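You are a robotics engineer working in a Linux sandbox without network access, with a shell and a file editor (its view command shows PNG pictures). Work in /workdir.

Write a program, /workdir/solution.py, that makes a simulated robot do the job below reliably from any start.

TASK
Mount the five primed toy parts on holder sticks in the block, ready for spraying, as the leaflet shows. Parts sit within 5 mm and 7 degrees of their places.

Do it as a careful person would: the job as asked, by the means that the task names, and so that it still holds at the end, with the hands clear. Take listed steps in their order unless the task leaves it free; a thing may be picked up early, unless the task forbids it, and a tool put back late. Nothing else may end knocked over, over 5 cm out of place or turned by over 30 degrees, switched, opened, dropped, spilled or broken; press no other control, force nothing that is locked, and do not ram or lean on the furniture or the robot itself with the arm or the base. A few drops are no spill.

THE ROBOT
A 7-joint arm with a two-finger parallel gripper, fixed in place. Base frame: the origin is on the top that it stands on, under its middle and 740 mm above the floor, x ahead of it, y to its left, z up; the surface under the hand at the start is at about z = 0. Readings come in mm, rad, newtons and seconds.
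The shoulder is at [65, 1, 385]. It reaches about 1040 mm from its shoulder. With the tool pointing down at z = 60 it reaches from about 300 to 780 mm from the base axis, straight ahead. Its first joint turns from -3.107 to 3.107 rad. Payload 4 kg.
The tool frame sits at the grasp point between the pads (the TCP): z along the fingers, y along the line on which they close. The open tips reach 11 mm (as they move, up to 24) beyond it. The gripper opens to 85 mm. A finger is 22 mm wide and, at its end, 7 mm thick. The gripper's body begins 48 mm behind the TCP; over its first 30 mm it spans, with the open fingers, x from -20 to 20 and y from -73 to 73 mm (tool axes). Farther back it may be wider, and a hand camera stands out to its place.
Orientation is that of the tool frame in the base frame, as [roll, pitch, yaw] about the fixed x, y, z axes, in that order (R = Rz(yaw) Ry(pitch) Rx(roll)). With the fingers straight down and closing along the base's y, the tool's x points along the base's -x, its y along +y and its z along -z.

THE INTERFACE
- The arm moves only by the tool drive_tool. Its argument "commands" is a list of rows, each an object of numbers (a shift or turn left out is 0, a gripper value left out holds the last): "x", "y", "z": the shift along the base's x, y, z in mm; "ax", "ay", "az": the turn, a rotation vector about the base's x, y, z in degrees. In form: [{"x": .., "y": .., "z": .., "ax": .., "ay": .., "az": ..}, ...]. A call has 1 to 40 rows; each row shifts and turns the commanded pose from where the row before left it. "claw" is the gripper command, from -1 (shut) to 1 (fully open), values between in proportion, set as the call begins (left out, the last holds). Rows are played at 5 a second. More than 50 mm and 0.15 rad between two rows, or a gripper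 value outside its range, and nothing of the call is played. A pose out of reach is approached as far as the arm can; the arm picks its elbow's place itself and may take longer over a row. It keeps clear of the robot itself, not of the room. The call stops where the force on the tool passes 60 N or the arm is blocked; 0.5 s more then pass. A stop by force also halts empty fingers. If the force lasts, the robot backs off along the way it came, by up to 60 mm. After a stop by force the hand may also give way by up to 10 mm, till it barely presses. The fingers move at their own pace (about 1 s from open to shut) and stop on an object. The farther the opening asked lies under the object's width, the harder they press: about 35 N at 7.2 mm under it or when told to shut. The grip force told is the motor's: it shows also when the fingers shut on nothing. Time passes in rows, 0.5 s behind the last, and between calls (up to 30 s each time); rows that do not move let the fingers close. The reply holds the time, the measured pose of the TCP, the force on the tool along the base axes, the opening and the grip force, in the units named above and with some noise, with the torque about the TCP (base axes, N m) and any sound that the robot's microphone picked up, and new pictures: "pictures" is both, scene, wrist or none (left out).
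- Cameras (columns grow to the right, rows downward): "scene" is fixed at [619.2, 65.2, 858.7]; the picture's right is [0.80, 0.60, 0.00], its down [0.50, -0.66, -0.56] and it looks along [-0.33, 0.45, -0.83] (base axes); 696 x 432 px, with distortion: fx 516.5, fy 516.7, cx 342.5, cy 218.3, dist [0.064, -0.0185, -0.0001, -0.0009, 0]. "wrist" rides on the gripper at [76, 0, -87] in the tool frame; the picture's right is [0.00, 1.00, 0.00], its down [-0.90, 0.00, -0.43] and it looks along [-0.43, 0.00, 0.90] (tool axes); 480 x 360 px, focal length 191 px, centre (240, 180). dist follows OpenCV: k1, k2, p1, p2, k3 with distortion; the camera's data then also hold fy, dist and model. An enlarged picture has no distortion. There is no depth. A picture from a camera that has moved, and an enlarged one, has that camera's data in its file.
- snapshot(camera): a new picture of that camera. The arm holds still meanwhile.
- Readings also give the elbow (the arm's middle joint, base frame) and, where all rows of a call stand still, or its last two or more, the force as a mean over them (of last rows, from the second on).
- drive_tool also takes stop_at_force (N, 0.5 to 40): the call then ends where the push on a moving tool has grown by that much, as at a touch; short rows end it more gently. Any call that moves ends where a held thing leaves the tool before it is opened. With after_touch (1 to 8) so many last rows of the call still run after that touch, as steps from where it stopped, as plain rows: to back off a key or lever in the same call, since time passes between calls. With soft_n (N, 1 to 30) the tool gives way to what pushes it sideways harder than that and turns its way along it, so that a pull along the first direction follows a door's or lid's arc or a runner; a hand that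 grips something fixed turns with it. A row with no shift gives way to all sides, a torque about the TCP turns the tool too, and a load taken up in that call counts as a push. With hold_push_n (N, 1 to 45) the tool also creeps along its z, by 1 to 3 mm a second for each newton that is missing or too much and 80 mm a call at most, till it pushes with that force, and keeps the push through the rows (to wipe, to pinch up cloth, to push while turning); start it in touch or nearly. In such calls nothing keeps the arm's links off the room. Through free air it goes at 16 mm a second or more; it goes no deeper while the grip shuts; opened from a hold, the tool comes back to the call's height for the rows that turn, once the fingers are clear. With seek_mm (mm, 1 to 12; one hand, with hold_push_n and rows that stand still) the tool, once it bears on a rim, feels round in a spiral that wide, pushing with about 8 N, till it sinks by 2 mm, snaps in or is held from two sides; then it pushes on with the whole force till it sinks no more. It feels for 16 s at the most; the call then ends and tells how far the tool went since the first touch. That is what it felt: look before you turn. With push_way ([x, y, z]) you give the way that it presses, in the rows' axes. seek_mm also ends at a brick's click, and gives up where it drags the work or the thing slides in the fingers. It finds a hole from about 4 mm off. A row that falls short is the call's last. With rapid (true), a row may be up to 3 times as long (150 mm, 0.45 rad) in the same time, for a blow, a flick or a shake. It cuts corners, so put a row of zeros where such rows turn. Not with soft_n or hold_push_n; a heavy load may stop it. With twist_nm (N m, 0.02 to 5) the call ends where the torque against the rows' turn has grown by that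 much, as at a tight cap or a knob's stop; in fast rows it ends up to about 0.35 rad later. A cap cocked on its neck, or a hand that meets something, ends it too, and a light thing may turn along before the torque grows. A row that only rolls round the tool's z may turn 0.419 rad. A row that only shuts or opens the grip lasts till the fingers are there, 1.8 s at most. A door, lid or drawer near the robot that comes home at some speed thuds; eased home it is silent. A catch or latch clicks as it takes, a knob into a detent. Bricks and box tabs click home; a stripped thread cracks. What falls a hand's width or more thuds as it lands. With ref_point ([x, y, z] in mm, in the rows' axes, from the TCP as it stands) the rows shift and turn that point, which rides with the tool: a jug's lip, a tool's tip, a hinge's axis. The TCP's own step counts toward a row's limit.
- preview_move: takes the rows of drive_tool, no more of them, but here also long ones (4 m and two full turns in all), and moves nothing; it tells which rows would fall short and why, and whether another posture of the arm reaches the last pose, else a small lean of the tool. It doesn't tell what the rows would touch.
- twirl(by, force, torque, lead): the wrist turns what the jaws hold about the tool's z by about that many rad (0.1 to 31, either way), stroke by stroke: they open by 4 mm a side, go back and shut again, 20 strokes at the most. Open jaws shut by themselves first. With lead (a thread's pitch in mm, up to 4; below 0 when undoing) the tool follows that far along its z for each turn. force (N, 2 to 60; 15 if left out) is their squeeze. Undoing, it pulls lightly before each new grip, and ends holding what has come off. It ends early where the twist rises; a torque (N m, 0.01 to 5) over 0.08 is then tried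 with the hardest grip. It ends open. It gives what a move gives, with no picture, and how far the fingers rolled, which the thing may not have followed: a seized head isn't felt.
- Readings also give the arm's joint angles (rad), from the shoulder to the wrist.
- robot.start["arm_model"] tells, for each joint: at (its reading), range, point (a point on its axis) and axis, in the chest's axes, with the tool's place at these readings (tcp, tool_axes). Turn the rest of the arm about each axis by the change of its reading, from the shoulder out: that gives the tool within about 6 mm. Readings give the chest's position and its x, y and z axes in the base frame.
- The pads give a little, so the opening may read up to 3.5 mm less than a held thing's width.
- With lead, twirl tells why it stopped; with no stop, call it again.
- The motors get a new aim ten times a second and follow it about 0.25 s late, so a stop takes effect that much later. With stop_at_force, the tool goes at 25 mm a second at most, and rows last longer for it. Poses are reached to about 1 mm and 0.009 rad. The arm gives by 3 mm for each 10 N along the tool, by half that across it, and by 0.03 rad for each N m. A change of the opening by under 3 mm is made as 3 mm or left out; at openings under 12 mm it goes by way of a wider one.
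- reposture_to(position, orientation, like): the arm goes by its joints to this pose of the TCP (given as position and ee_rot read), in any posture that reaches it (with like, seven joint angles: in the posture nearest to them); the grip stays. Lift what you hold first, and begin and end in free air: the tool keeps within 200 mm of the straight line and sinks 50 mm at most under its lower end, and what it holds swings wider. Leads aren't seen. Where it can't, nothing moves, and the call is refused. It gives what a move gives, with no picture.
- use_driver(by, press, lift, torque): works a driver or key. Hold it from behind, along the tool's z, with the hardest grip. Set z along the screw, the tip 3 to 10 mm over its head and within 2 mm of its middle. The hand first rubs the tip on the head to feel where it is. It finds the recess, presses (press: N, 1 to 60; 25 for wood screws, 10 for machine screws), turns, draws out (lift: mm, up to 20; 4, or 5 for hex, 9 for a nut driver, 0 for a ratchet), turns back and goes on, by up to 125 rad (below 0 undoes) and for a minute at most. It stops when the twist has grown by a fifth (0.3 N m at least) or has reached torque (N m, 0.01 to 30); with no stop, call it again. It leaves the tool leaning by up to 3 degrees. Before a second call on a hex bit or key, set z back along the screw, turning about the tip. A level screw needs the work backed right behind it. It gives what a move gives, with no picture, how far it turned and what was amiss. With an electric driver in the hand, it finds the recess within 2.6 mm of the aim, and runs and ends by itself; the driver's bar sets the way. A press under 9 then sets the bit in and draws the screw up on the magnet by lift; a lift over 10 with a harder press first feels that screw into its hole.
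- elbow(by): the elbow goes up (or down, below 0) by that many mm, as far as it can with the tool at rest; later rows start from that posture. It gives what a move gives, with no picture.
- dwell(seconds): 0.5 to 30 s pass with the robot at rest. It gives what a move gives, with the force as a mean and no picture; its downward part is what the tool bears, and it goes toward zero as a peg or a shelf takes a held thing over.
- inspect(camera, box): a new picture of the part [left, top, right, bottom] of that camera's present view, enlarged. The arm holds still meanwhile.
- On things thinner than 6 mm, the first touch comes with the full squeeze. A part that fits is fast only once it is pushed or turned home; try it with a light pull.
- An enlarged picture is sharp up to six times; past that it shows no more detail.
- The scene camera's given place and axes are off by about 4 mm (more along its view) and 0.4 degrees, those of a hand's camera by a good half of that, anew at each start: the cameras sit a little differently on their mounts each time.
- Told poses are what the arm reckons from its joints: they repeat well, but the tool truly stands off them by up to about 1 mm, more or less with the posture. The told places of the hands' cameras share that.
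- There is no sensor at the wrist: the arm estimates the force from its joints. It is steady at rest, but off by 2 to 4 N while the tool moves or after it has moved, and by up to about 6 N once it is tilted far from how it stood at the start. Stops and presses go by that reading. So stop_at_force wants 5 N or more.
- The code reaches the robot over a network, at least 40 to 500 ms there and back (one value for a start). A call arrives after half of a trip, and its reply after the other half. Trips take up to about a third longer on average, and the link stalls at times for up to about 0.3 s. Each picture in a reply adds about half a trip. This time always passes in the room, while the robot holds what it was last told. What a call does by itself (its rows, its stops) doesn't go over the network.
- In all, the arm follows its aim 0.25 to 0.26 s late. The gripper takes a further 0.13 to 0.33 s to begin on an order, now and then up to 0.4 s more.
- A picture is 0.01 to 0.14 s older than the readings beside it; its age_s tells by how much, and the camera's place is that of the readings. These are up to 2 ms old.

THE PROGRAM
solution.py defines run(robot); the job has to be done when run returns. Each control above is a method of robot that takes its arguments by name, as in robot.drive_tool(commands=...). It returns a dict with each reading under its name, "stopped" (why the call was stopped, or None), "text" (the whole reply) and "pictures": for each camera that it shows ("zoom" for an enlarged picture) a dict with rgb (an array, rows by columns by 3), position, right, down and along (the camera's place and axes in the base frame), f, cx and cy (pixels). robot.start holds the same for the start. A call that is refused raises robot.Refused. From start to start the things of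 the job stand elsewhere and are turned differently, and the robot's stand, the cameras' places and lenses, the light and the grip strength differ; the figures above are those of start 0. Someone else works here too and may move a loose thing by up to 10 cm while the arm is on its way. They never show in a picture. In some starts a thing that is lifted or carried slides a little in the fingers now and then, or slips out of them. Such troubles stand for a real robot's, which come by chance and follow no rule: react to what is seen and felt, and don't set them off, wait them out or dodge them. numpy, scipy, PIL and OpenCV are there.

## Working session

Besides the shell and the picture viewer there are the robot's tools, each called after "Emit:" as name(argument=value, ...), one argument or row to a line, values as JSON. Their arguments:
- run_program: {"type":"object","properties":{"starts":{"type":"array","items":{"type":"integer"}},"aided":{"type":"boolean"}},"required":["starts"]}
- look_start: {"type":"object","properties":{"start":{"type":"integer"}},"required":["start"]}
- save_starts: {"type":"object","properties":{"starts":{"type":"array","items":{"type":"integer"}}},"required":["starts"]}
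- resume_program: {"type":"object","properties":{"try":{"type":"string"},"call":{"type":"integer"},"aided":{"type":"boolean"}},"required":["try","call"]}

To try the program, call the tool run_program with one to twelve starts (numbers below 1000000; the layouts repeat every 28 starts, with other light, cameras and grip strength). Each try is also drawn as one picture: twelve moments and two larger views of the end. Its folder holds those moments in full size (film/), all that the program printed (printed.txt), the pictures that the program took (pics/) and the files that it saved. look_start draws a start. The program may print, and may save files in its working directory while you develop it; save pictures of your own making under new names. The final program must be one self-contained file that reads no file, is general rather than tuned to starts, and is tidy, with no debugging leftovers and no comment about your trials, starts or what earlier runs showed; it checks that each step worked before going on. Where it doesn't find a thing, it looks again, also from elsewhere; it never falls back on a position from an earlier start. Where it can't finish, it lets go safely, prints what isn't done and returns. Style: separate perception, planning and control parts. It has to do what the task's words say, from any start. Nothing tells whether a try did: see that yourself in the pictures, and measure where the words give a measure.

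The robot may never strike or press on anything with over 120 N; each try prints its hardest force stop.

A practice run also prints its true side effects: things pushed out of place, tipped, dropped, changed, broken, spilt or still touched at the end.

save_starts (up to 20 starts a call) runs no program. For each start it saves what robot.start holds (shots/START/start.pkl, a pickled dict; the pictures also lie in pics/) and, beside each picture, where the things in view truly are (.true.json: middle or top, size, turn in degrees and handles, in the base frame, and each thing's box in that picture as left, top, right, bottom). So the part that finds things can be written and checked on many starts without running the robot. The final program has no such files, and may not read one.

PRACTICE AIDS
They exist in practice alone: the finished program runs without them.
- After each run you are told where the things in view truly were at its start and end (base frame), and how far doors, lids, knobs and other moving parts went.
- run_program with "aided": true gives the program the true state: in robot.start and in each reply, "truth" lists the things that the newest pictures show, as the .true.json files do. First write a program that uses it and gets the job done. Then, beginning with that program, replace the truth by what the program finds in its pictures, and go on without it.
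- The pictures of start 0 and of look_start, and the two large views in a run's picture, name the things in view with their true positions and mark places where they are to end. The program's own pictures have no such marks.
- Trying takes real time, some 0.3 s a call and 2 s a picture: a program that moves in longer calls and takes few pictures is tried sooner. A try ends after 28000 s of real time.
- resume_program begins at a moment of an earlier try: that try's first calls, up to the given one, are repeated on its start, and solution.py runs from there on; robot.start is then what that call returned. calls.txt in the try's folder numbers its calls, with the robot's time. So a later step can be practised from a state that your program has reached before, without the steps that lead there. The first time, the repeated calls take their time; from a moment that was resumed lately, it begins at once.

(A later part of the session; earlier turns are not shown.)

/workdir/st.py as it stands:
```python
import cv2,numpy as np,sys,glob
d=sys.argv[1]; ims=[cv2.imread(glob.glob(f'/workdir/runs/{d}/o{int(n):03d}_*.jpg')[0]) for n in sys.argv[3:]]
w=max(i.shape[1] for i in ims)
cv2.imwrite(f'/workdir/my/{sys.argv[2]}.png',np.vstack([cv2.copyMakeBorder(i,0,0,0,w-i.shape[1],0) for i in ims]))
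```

```bash
cd /workdir; grep -E "fetch|PRINT|NUDGE|stick \[|set_down|push False|stopped|DOUBT|UNSET|board|identify_part" runs/030_start9/log.txt | cut -c1-210 | sed -n 14,75p; echo; grep -E "NUDGE|INJECT|stopped|UNSET|push False" runs/030_start10/log.txt | cut -c1-200
```

```text
   91     identify_part body@[227.2 434.2  29.9]t0.0m0.62s5.5  o012_identify_part
   94 fetch long @[423.8 155.9  25.9]t90.3m0.49s3.5 open 26.0 due True held [55.  0. 48.] [-0.87 -0.   -0.5 ]
  152 fetch long @[327.7 156.5  25.9]t90.5m0.50s4.0 open 26.0 due True held [45.  0. 63.] [-0.71 -0.   -0.7 ]
  177 PRINT Trouble: the long stick has left the fingers
  187   board [-0.1  0.1  0. ] 0.74 o024_stock.pkl
  191     stick [327. 121.  23.] long @[327.6 156.8  25.8]t90.5m0.47s4.0 short@[327.5 156.9  25.7]t90.5m0.44s4.0 bonus 0.19
  193 fetch long @[327.6 156.8  25.8]t90.5m0.47s4.0 open 26.0 due True held [45. -0. 63.] [-0.71 -0.   -0.7 ]
  275 NUDGE [208. 204.  39.] [ 0.   -0.42 -0.91] [18. -0.  0.]
  281   board [ 2.8 -1.1  0. ] 0.70 o043_stock.pkl
  284     stick [238. 119.  23.] long @[237.5 156.1  25.5]t90.3m0.54s4.0 short@[236.9 156.1  24.9]t89.4m0.48s3.9 bonus 0.21
  286     stick [284. 156.  23.] long @[283.9 193.8  25. ]t89.9m0.38s4.0 short@[284.1 193.7  25.1]t89.9m0.49s4.0 bonus -0.21
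  287     stick [380. 156.  23.] long @[379.6 194.4  23.9]t89.2m0.35s4.0 short@[380.4 194.4  25. ]t90.7m0.47s4.0 bonus -0.21
  288 fetch long @[237.5 156.1  25.5]t90.3m0.54s4.0 open 26.0 due True held [36. -0. 76.] [-0.58 -0.   -0.82]
  342 fetch short@[380.4 194.4  25. ]t90.7m0.47s4.0 open 26.0 due True held [28. -0. 38.] [-0.83 -0.   -0.56]
  389 fetch short@[284.1 193.7  25.1]t89.9m0.49s4.0 open 26.0 due True held [16.  0. 44.] [-0.64 -0.   -0.77]
  410 PRINT Trouble: the short stick has left the fingers
  418   board [1.  0.1 0. ] 0.75 o073_stock.pkl
  423     stick [323. 186.  23.] long @[320.1 221.9  20.5]t86.7m0.32s4.0 short@[319.  221.8  19.4]t85.1m0.41s4.0 bonus -0.18
  439 NUDGE [342. 252.  38.] [-0. -0. -1.] [-18.  -1.   0.]
  445   board [ 0.1 -0.   0. ] 0.74 o084_stock.pkl
  449     stick [323. 186.  23.] long @[314.5 222.   19.2]t85.4m0.33s4.0 short@[314.2 221.8  19.1]t85.2m0.43s4.0 bonus -0.21
  468 NUDGE [301. 288.  40.] [-0.   -0.42 -0.91] [  7. -30.   0.]
  473   board [-0.1 -0.   0. ] 0.74 o096_stock.pkl
  477     stick [335. 183.  23.] long @[316.9 215.8  19.9]t85.9m0.35s4.0 short@[316.4 215.5  19.5]t85.4m0.44s4.0 bonus -0.20
  492    #305 drive_tool t558 [292.4, 250.3, 39.8] open 0.0 F [-1.5, 1.4, 2.1] stopped in row 19: the force on the tool changed by as much as was ask 
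  494 NUDGE [279. 278.  40.] [ 0.41 -0.41 -0.82] [ 21. -41.   0.]
  499   board [ 0.1 -0.   0. ] 0.73 o108_stock.pkl
  503     stick [338. 177.  23.] long @[319.4 208.6  19.2]t85.2m0.33s4.0 short@[319.9 208.8  19.6]t85.6m0.42s4.0 bonus -0.20
  504 fetch short@[319.9 208.8  19.6]t85.6m0.42s4.0 open 15.0 due True held [29. -0. 52.] [-0.77  0.   -0.63]
  552 fetch body@[230.2 432.5  29.7]t1.1m0.59s4.6 open 53.875 due True held [ 9. -0. 27.] [-0.5   0.02 -0.86]
  557     identify_part body@[229.4 433.2  29.1]t0.0m0.64s1.6  o129_identify_part
  600 fetch body@[422.6 405.6  29.4]t0.8m0.65s4.7 open 53.875 due True held [-0. -0. 26.] [ 0.01  0.01 -1.  ]
  606     identify_part body@[422.6 405.6  29.2]t0.0m0.76s2.0  o138_identify_part
  622 PRINT Trouble: the body has left the fingers
  628   board [-1.1 -0.   0. ] 0.71 o140_stock.pkl
  638     identify_part body@[315.4 378.1  32. ]t105.2m0.66s7.0  o149_identify_part
  655 NUDGE [351. 357.  40.] [ 0. -0. -1.] [-16.   9.   0.]
  661   board [-0.1 -0.   0. ] 0.68 o151_stock.pkl
  671     identify_part body@[303.8 392.8  31.9]t103.6m0.68s7.0  o161_identify_part
  672 fetch body@[303.8 392.8  31.9]t103.6m0.68s7.0 open 53.875 due True held [16. -0. 15.] [-0.96  0.   -0.28]
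  682     identify_part body@[303.9 392.9  31.7]t104.8m0.78s1.8  o164_identify_part
  730 fetch head@[237.5 633.4  27.9]t0.5m0.57s3.3 open 58.0 due True held [-5.  0. 28.] [ 0.34 -0.01 -0.94]
  737     identify_part head@[238.3 632.9  28.6]t0.0m0.75s2.0  o173_identify_part
  760   DOUBT
  789   UNSETTLED (array([ 0.74,  2.44, -1.55]), array([-0.01,  0.01,  0.  ])) 0.7810249675906654 [ 1.04  1.41  0.03  0.04 -0.01  1.6   0.09]
  789 PRINT Trouble: a move fell short (None)
  801   board [-0.1 -0.2  0. ] 0.65 o182_stock.pkl
  835 fetch head@[435.6 310.8  27.8]t1.1m0.58s4.0 open 58.0 due True held [ 6.  0. 28.] [-0.36 -0.01 -0.93]
  841     identify_part head@[435.7 310.5  28.3]t0.0m0.68s1.9  o198_identify_part
  888 fetch head@[322.  650.1  26.5]t0.4m0.60s2.3 open 58.0 due True held [-3.  0. 29.] [ 0.17 -0.   -0.99]
  895     identify_part head@[323.2 649.3  28.5]t0.0m0.75s1.4  o207_identify_part
  910 PRINT Trouble: the head has left the fingers
  915   board [1.  0.1 0. ] 0.76 o209_stock.pkl
  925     identify_part head@[117.7 618.6  20.4]t119.5m0.56s2.2  o215_identify_part
  928 PRINT Trouble: none of the things that are left can be gripped
  936   board [0.1 0.1 0. ] 0.74 o217_stock.pkl
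  940 PRINT Trouble: none of the things that are left can be gripped
  946   board [0. 0. 0.] 0.73 o225_stock.pkl
  951 PRINT Trouble: none of the things that are left can be gripped
  957   board [ 0. -0.  0.] 0.73 o233_stock.pkl
  961 PRINT Trouble: none of the things that are left can be gripped
  967   board [ 0. -0.  0.] 0.74 o241_stock.pkl

  152 INJECT DROP ('pick', (0, 0, 0))
  231 NUDGE [366. 112.  40.] [ 0.    0.42 -0.91] [18. -3.  0.]
  416   push False foot-seat [-2.9  7.2  9.4] F [-5.5, 3.1, 30.1]
  459 INJECT DROP ('pick', (0, 0, 0))
  482 NUDGE [508. 224.  38.] [-0.  0. -1.] [-9. 16. -0.]
  522   push False foot-seat [-3.4  7.4  5.5] F [-4.5, 5.5, 20.8]
  636 INJECT DROP ('pick', (0, 0, 0))
  671 NUDGE [434. 503.  41.] [-0.  0. -1.] [ 40. -23.   0.]
```

```bash
cd /workdir; grep -E "^ +(91[5-9]|92[0-8]) " runs/030_start9/log.txt | cut -c1-200; grep -E "^ +(3[89][0-9]|4[0-3][0-9]|49[0-9]|5[0-3][0-9]) " runs/030_start10/log.txt | grep -v follow | cut -c1-260; cp runs/030_start9/o216_found.jpg my/a.jpg
```

```text
  915   board [1.  0.1 0. ] 0.76 o209_stock.pkl
  916     follow body@[401.2 623.1 108.6]t0.6m0.77s1.6 moved [-0.9 -0.5 -0.2] 0.6deg per view [[0.77, 1.0], [0.51, 1.0]] o210_follow
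  916   book body 0 True [-0.9 -0.5 -0.2] 0.6
  916     follow body@[395.7 553.9 108.8]t0.6m0.67s1.8 moved [ 0.8 -0.  -0.1] 0.6deg per view [[0.75, 1.0], [0.53, 1.0]] o211_follow
  916   book body 1 True [ 0.8 -0.  -0.1] 0.6
  917     follow head@[441.6 583.5 145.5]t0.3m0.66s2.0 moved [-0.7 -0.8 -0.3] 0.3deg per view [[0.7, 1.0], [0.62, 1.0]] o212_follow
  917   book head 1 True [-0.7 -0.8 -0.3] 0.3
  917     follow head@[448.2 654.5 145.4]t0.4m0.56s2.0 moved [-1.2  0.6 -0.2] 0.4deg per view [[0.48, 1.0], [0.65, 1.0]] o213_follow
  917   book head 0 True [-1.2  0.6 -0.2] 0.4
  917     follow long @[435.2 514.4 101.9]t0.5m0.62s1.6 moved [ 0.1 -0.3 -0. ] 0.5deg per view [[0.59, 0.83], [0.65, 0.81]] o214_follow
  917   book long stick 2 True [ 0.1 -0.3 -0. ] 0.5
  925     identify_part head@[117.7 618.6  20.4]t119.5m0.56s2.2  o215_identify_part
  925   stock ['head@[117.7 618.6  20.4]t119.5m0.56s2.2'] [('short', 0), ('short', 1), ('long ', 0), ('long ', 1), ('body', 0), ('body', 1), ('head', 1), ('head', 0), ('long ', 2)] o216_found
  928 PRINT Trouble: none of the things that are left can be gripped
  928 survey
  381 fetch short@[482.  180.9  19. ]t85.4m0.63s0.9 open 26.0 due True held [24.  0. 46.] [-0.77 -0.   -0.64]
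  383    #278 drive_tool t386 [467.0, 334.8, 118.2] open 26.4 F [-1.1, -1.4, -0.8]  
  387   travel cost 3.9 tilt 35 [-0.01  0.89  0.01  1.96  1.95 -0.67 -0.48]
  388     gone? False head@[479.5 709.1  27.9]t0.8m0.42s2.0 [[0.0, 0.0], [0.29, 1.0]] o097_gone
  392    #290 drive_tool t404 [482.2, 171.2, 42.7] open 7.6 F [0.0, 1.5, 1.1]  
  395     find_held short@[463.3 181.9  88.4]t85.4m0.44s0.2 moved [0.8 0.  0.7] 0.6deg per view [[0.44, 0.24], [0.0, 0.0]] o099_find_held
  395 mount 0 
  405   travel cost 2.7 tilt 51 [ 0.16  1.   -0.02  1.68 -0.95  1.09 -0.47]
  407     find_held short@[420.1 315.1 119.8]t1.1m0.68s0.3 moved [-0.3  1.6 -2.2] 1.1deg per view [[0.68, 0.26], [0.0, 0.0]] o100_find_held
  407     joint short@[420.  315.3 119.7]t1.3m0.67s0.3 d[-0.1  0.3 -0.1]0.1 | block@[402.5 349.6  52.1]t0.1m0.64s0.7 d[ 0.  -0.4 -0. ]0.0 | scene d[-0.7  0.4 -0. ]0.0 o101_joint
  409     find_held short@[420.8 311.6  96.9]t0.7m0.79s0.3 moved [ 0.5 -0.6  0. ] 0.5deg per view [[0.79, 0.27], [0.0, 0.0]] o102_find_held
  409     joint short@[420.8 311.6  97. ]t0.7m0.81s0.3 d[ 0.  -0.1  0. ]0.1 | block@[402.5 349.7  52.2]t0.1m0.60s0.7 d[-0.1  0.1  0.1]0.0 | scene d[-0.7  0.2 -0. ]0.0 o103_joint
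  413    #310 drive_tool t427 [431.2, 293.5, 101.0] open 7.6 F [-1.7, -2.4, 12.9]  
  416    #311 drive_tool t429 [427.9, 300.0, 90.4] open 7.6 F [-5.5, 3.1, 30.1]  
  416   push False foot-seat [-2.9  7.2  9.4] F [-5.5, 3.1, 30.1]
  418     find_held short@[418.8 314.5 106.6]t1.4m0.67s0.2 moved [-1.2  2.4  8.7] 1.4deg per view [[0.67, 0.21], [0.0, 0.0]] o104_find_held
  419   DOUBT
  419     joint short@[420.5 311.5 100.3]t0.5m0.29s0.2 d[ 0.7 -0.7  2.4]0.4 | block@[402.7 349.6  52.3]t0.1m0.59s0.8 d[ 0.2 -0.1  0.1]0.1 | scene d[-0.6  0.2 -0. ]0.0 o105_joint
  419 examine_held
  427   travel cost 0.5 tilt 60 [ 0.89  0.96  0.03  1.58  0.98  1.31 -0.98]
  428     find_held short@[528.7 150.8 203.6]t81.4m0.55s1.0 moved [-6.7  1.3  3.1] 20.9deg per view [[0.54, 0.2], [0.55, 0.82]] o106_find_held
  428 set_down 
  432   travel cost 1.9 tilt 13 [ 0.56  0.86 -0.    1.7   0.14  0.36 -0.35]
  433     gone? False head@[479.5 709.1  27.9]t0.8m0.42s2.0 [[0.0, 0.0], [0.3, 1.0]] o107_gone
  434     find_held short@[536.  289.7  78.2]t85.1m0.62s0.7 moved [-0.  -0.5  1.2] 0.3deg per view [[0.54, 0.2], [0.65, 0.47]] o108_find_held
  437    #331 drive_tool t452 [540.8, 290.7, 40.1] open 26.4 F [-1.3, 0.9, 2.9]  
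  438 survey
  438    #333 drive_tool t454 [540.9, 290.8, 69.9] open 26.4 F [-1.0, -0.5, 1.3]  
  491 fetch short@[494.7 255.9  17.7]t84.0m0.47s4.0 open 26.0 due True held [32.  0. 45.] [-0.86  0.   -0.52]
  493    #391 drive_tool t518 [378.2, 372.4, 360.4] open 26.0 F [-0.8, -1.1, 1.5]  
  495   travel cost 3.8 tilt 25 [ 0.56  0.78 -0.01  2.15 -0.22 -0.23  0.12]
  495     gone? False head@[479.4 709.3  27.8]t0.7m0.40s2.0 [[0.0, 0.0], [0.32, 1.0]] o148_gone
  499    #402 drive_tool t531 [485.1, 251.3, 41.7] open 7.6 F [-0.8, -0.6, 1.8]  
  503     find_held short@[473.9 255.8  85. ]t84.4m0.59s0.5 moved [-0.5 -0.9 -0.4] 0.6deg per view [[0.54, 0.29], [0.65, 0.25]] o150_find_held
  503 mount 0 
  510   travel cost 2.4 tilt 59 [ 0.12  1.11 -0.01  1.59 -0.98  1.24 -0.43]
  512     find_held short@[421.3 314.2 119.1]t0.6m0.74s0.3 moved [ 0.5  0.6 -0. ] 0.4deg per view [[0.74, 0.28], [0.0, 0.0]] o151_find_held
  512     joint short@[421.4 314.3 119.1]t0.7m0.67s0.3 d[-0.1  0.2 -0. ]0.2 | block@[402.9 349.6  52.2]t0.1m0.59s0.8 d[-0.3 -0.4 -0.1]0.1 | scene d[-0.4  0.4 -0. ]0.0 o152_joint
  514     find_held short@[420.6 312.1  97.2]t0.6m0.63s0.3 moved [-0.   0.1 -0.3] 0.3deg per view [[0.63, 0.28], [0.0, 0.0]] o153_find_held
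  514     joint short@[420.7 312.1  97.2]t0.7m0.63s0.3 d[-0.1  0.1 -0. ]0.1 | block@[402.8 349.6  52.2]t0.1m0.61s0.8 d[-0.1  0.1 -0. ]0.0 | scene d[-0.5  0.4 -0. ]0.0 o154_joint
  519    #420 drive_tool t550 [432.4, 293.2, 101.2] open 8.0 F [0.2, 0.0, 13.3]  
  522    #421 drive_tool t552 [428.5, 299.1, 82.2] open 7.6 F [-4.5, 5.5, 20.8]  
  522   push False foot-seat [-3.4  7.4  5.5] F [-4.5, 5.5, 20.8]
  525     find_held short@[416.4 320.4 111.4]t31.9m0.66s0.2 moved [-4.1  7.6 13.5] 31.7deg per view [[0.66, 0.23], [0.0, 0.0]] o155_find_held
  525   DOUBT
  525     joint short@[420.9 312.7  97.4]t0.3m0.08s0.3 d[ 0.5 -0.  -0.6]0.3 | block@[402.8 349.5  52. ]t0.1m0.63s0.8 d[ 0.  -0.1 -0.2]0.0 | scene d[-0.6  0.5 -0. ]0.0 o156_joint
  526 examine_held
  533   travel cost 0.6 tilt 60 [ 0.89  0.81  0.04  1.56  0.95  1.4  -0.84]
  535     find_held short@[524.  146.6 282.6]t82.0m0.52s1.0 moved [-16.   -3.1   3.7] 14.8deg per view [[0.33, 0.14], [0.53, 0.87]] o157_find_held
  535 set_down 
  539   travel cost 0.9 tilt 12 [ 0.56  0.88  0.    1.64  0.11  0.43 -0.31]
```

View /workdir/my/a.jpg

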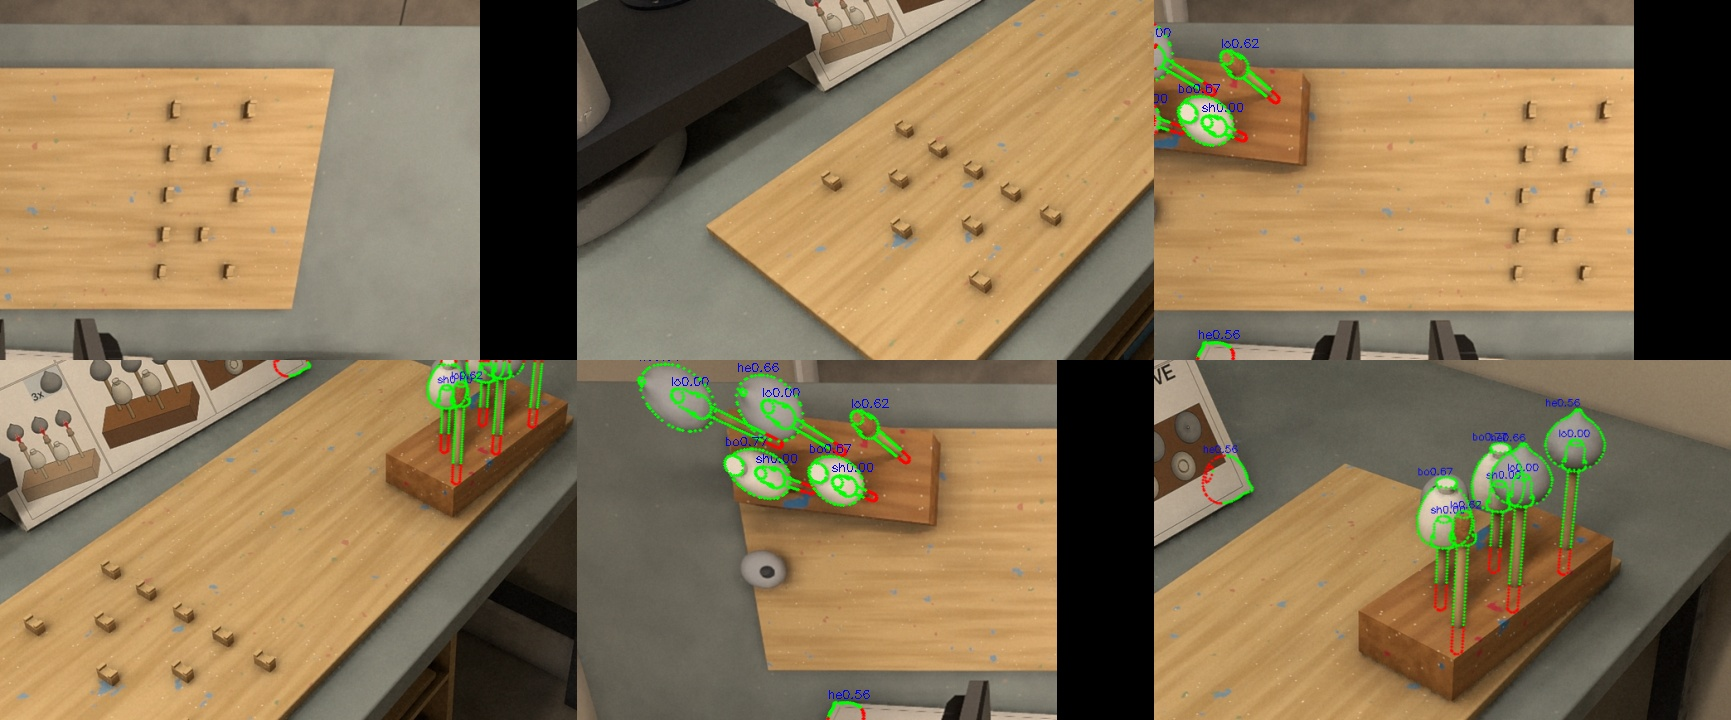

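```bash
cd /workdir; python3 st.py 030_start10 a 103 104 154 155 2>&1 | tail -2; for r in runs/02[5-9]* runs/030*; do [ -f $r/log.txt ] && grep -B2 "  push " $r/log.txt | grep -v "^--" | awk '/drive_tool/{s=s" | "$2" "$(NF>13?12:NF-2)" "$0} /  push /{ if (s!="") {n=split(s,a,"F "); o=""; for(i=2;i<=n;i++) o=o" F"substr(a[i],1,22); print $3,$5,$6,$7,$8,o}; s=""}' | cut -c1-150; done
```

```text
True [0.8 0.5 1.4] F  F[0.2, -3.0, 12.9]   |  F[-0.5, -1.6, 15.2]  
True [ 0. -0.3 -2.  F[-1.4, -3.9, 11.5]   | F[0.9, -3.7, 10.2]  
False [ 5.5 -0.2 17.9]  F[2.4, -0.4, -0.3] stop
False [ 3.5 0.2 18.7]  F[2.4, -0.5, 0.6] stopp
False [ 6.2 -0.4 19.1]  F[2.7, 1.6, -0.8] stopp
False [ 2.5 1.5 18.3]  F[0.9, 0.3, -0.7] stopp
False [ 4. -0.7 18.9]  F[-0.1, -0.7, 0.8] stop
False [ 0. -0. 20.]  F[-1.6, 1.7, 1.3] stopp
True [ 1.5 -2.1 -5.2]  F[-0.4, -2.8, 15.0]  
True [ 0.2 0.1 -0.5]  F[-1.3, -2.3, 9.1]  
True [ 0.3 0.3 -4.  F[-2.7, -4.1, 14.1]  
True [-0.5 0.1 -0.8] F  F[-1.1, 1.3, -0.5]  sto F[0.8, -0.6, -0.5]  sto
True [0.3 0.9 0.5] F  F[-0.7, 0.4, -1.6]  sto F[-1.6, 0.1, -0.3]  sto
False [ 0.4 0.5 27.3]  F[0.2, 1.2, -0.6] stopp
False [-0. 0.6 27.4] F  F[0.9, 0.9, 0.4] stoppe
False [-0.1 -0.5 16.4] F  F[1.4, -0.1, -0.3] stop
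False [-0.1 0.1 17.3] F  F[0.3, -0.4, 0.3] stopp
False [ 0.8 -0.2 26.5]  F[2.7, 0.5, 1.8] stoppe
True [ 0.4 0.7 -0.5]  F[-2.8, -2.8, 14.3]   | F[-2.9, -1.3, 12.1]  
False [-2.9 7.2 9.4] F  F[-1.7, -2.4, 12.9]   | F[-5.5, 3.1, 30.1]  
False [-3.4 7.4 5.5] F  F[0.2, 0.0, 13.3]   | # F[-4.5, 5.5, 20.8]  
```

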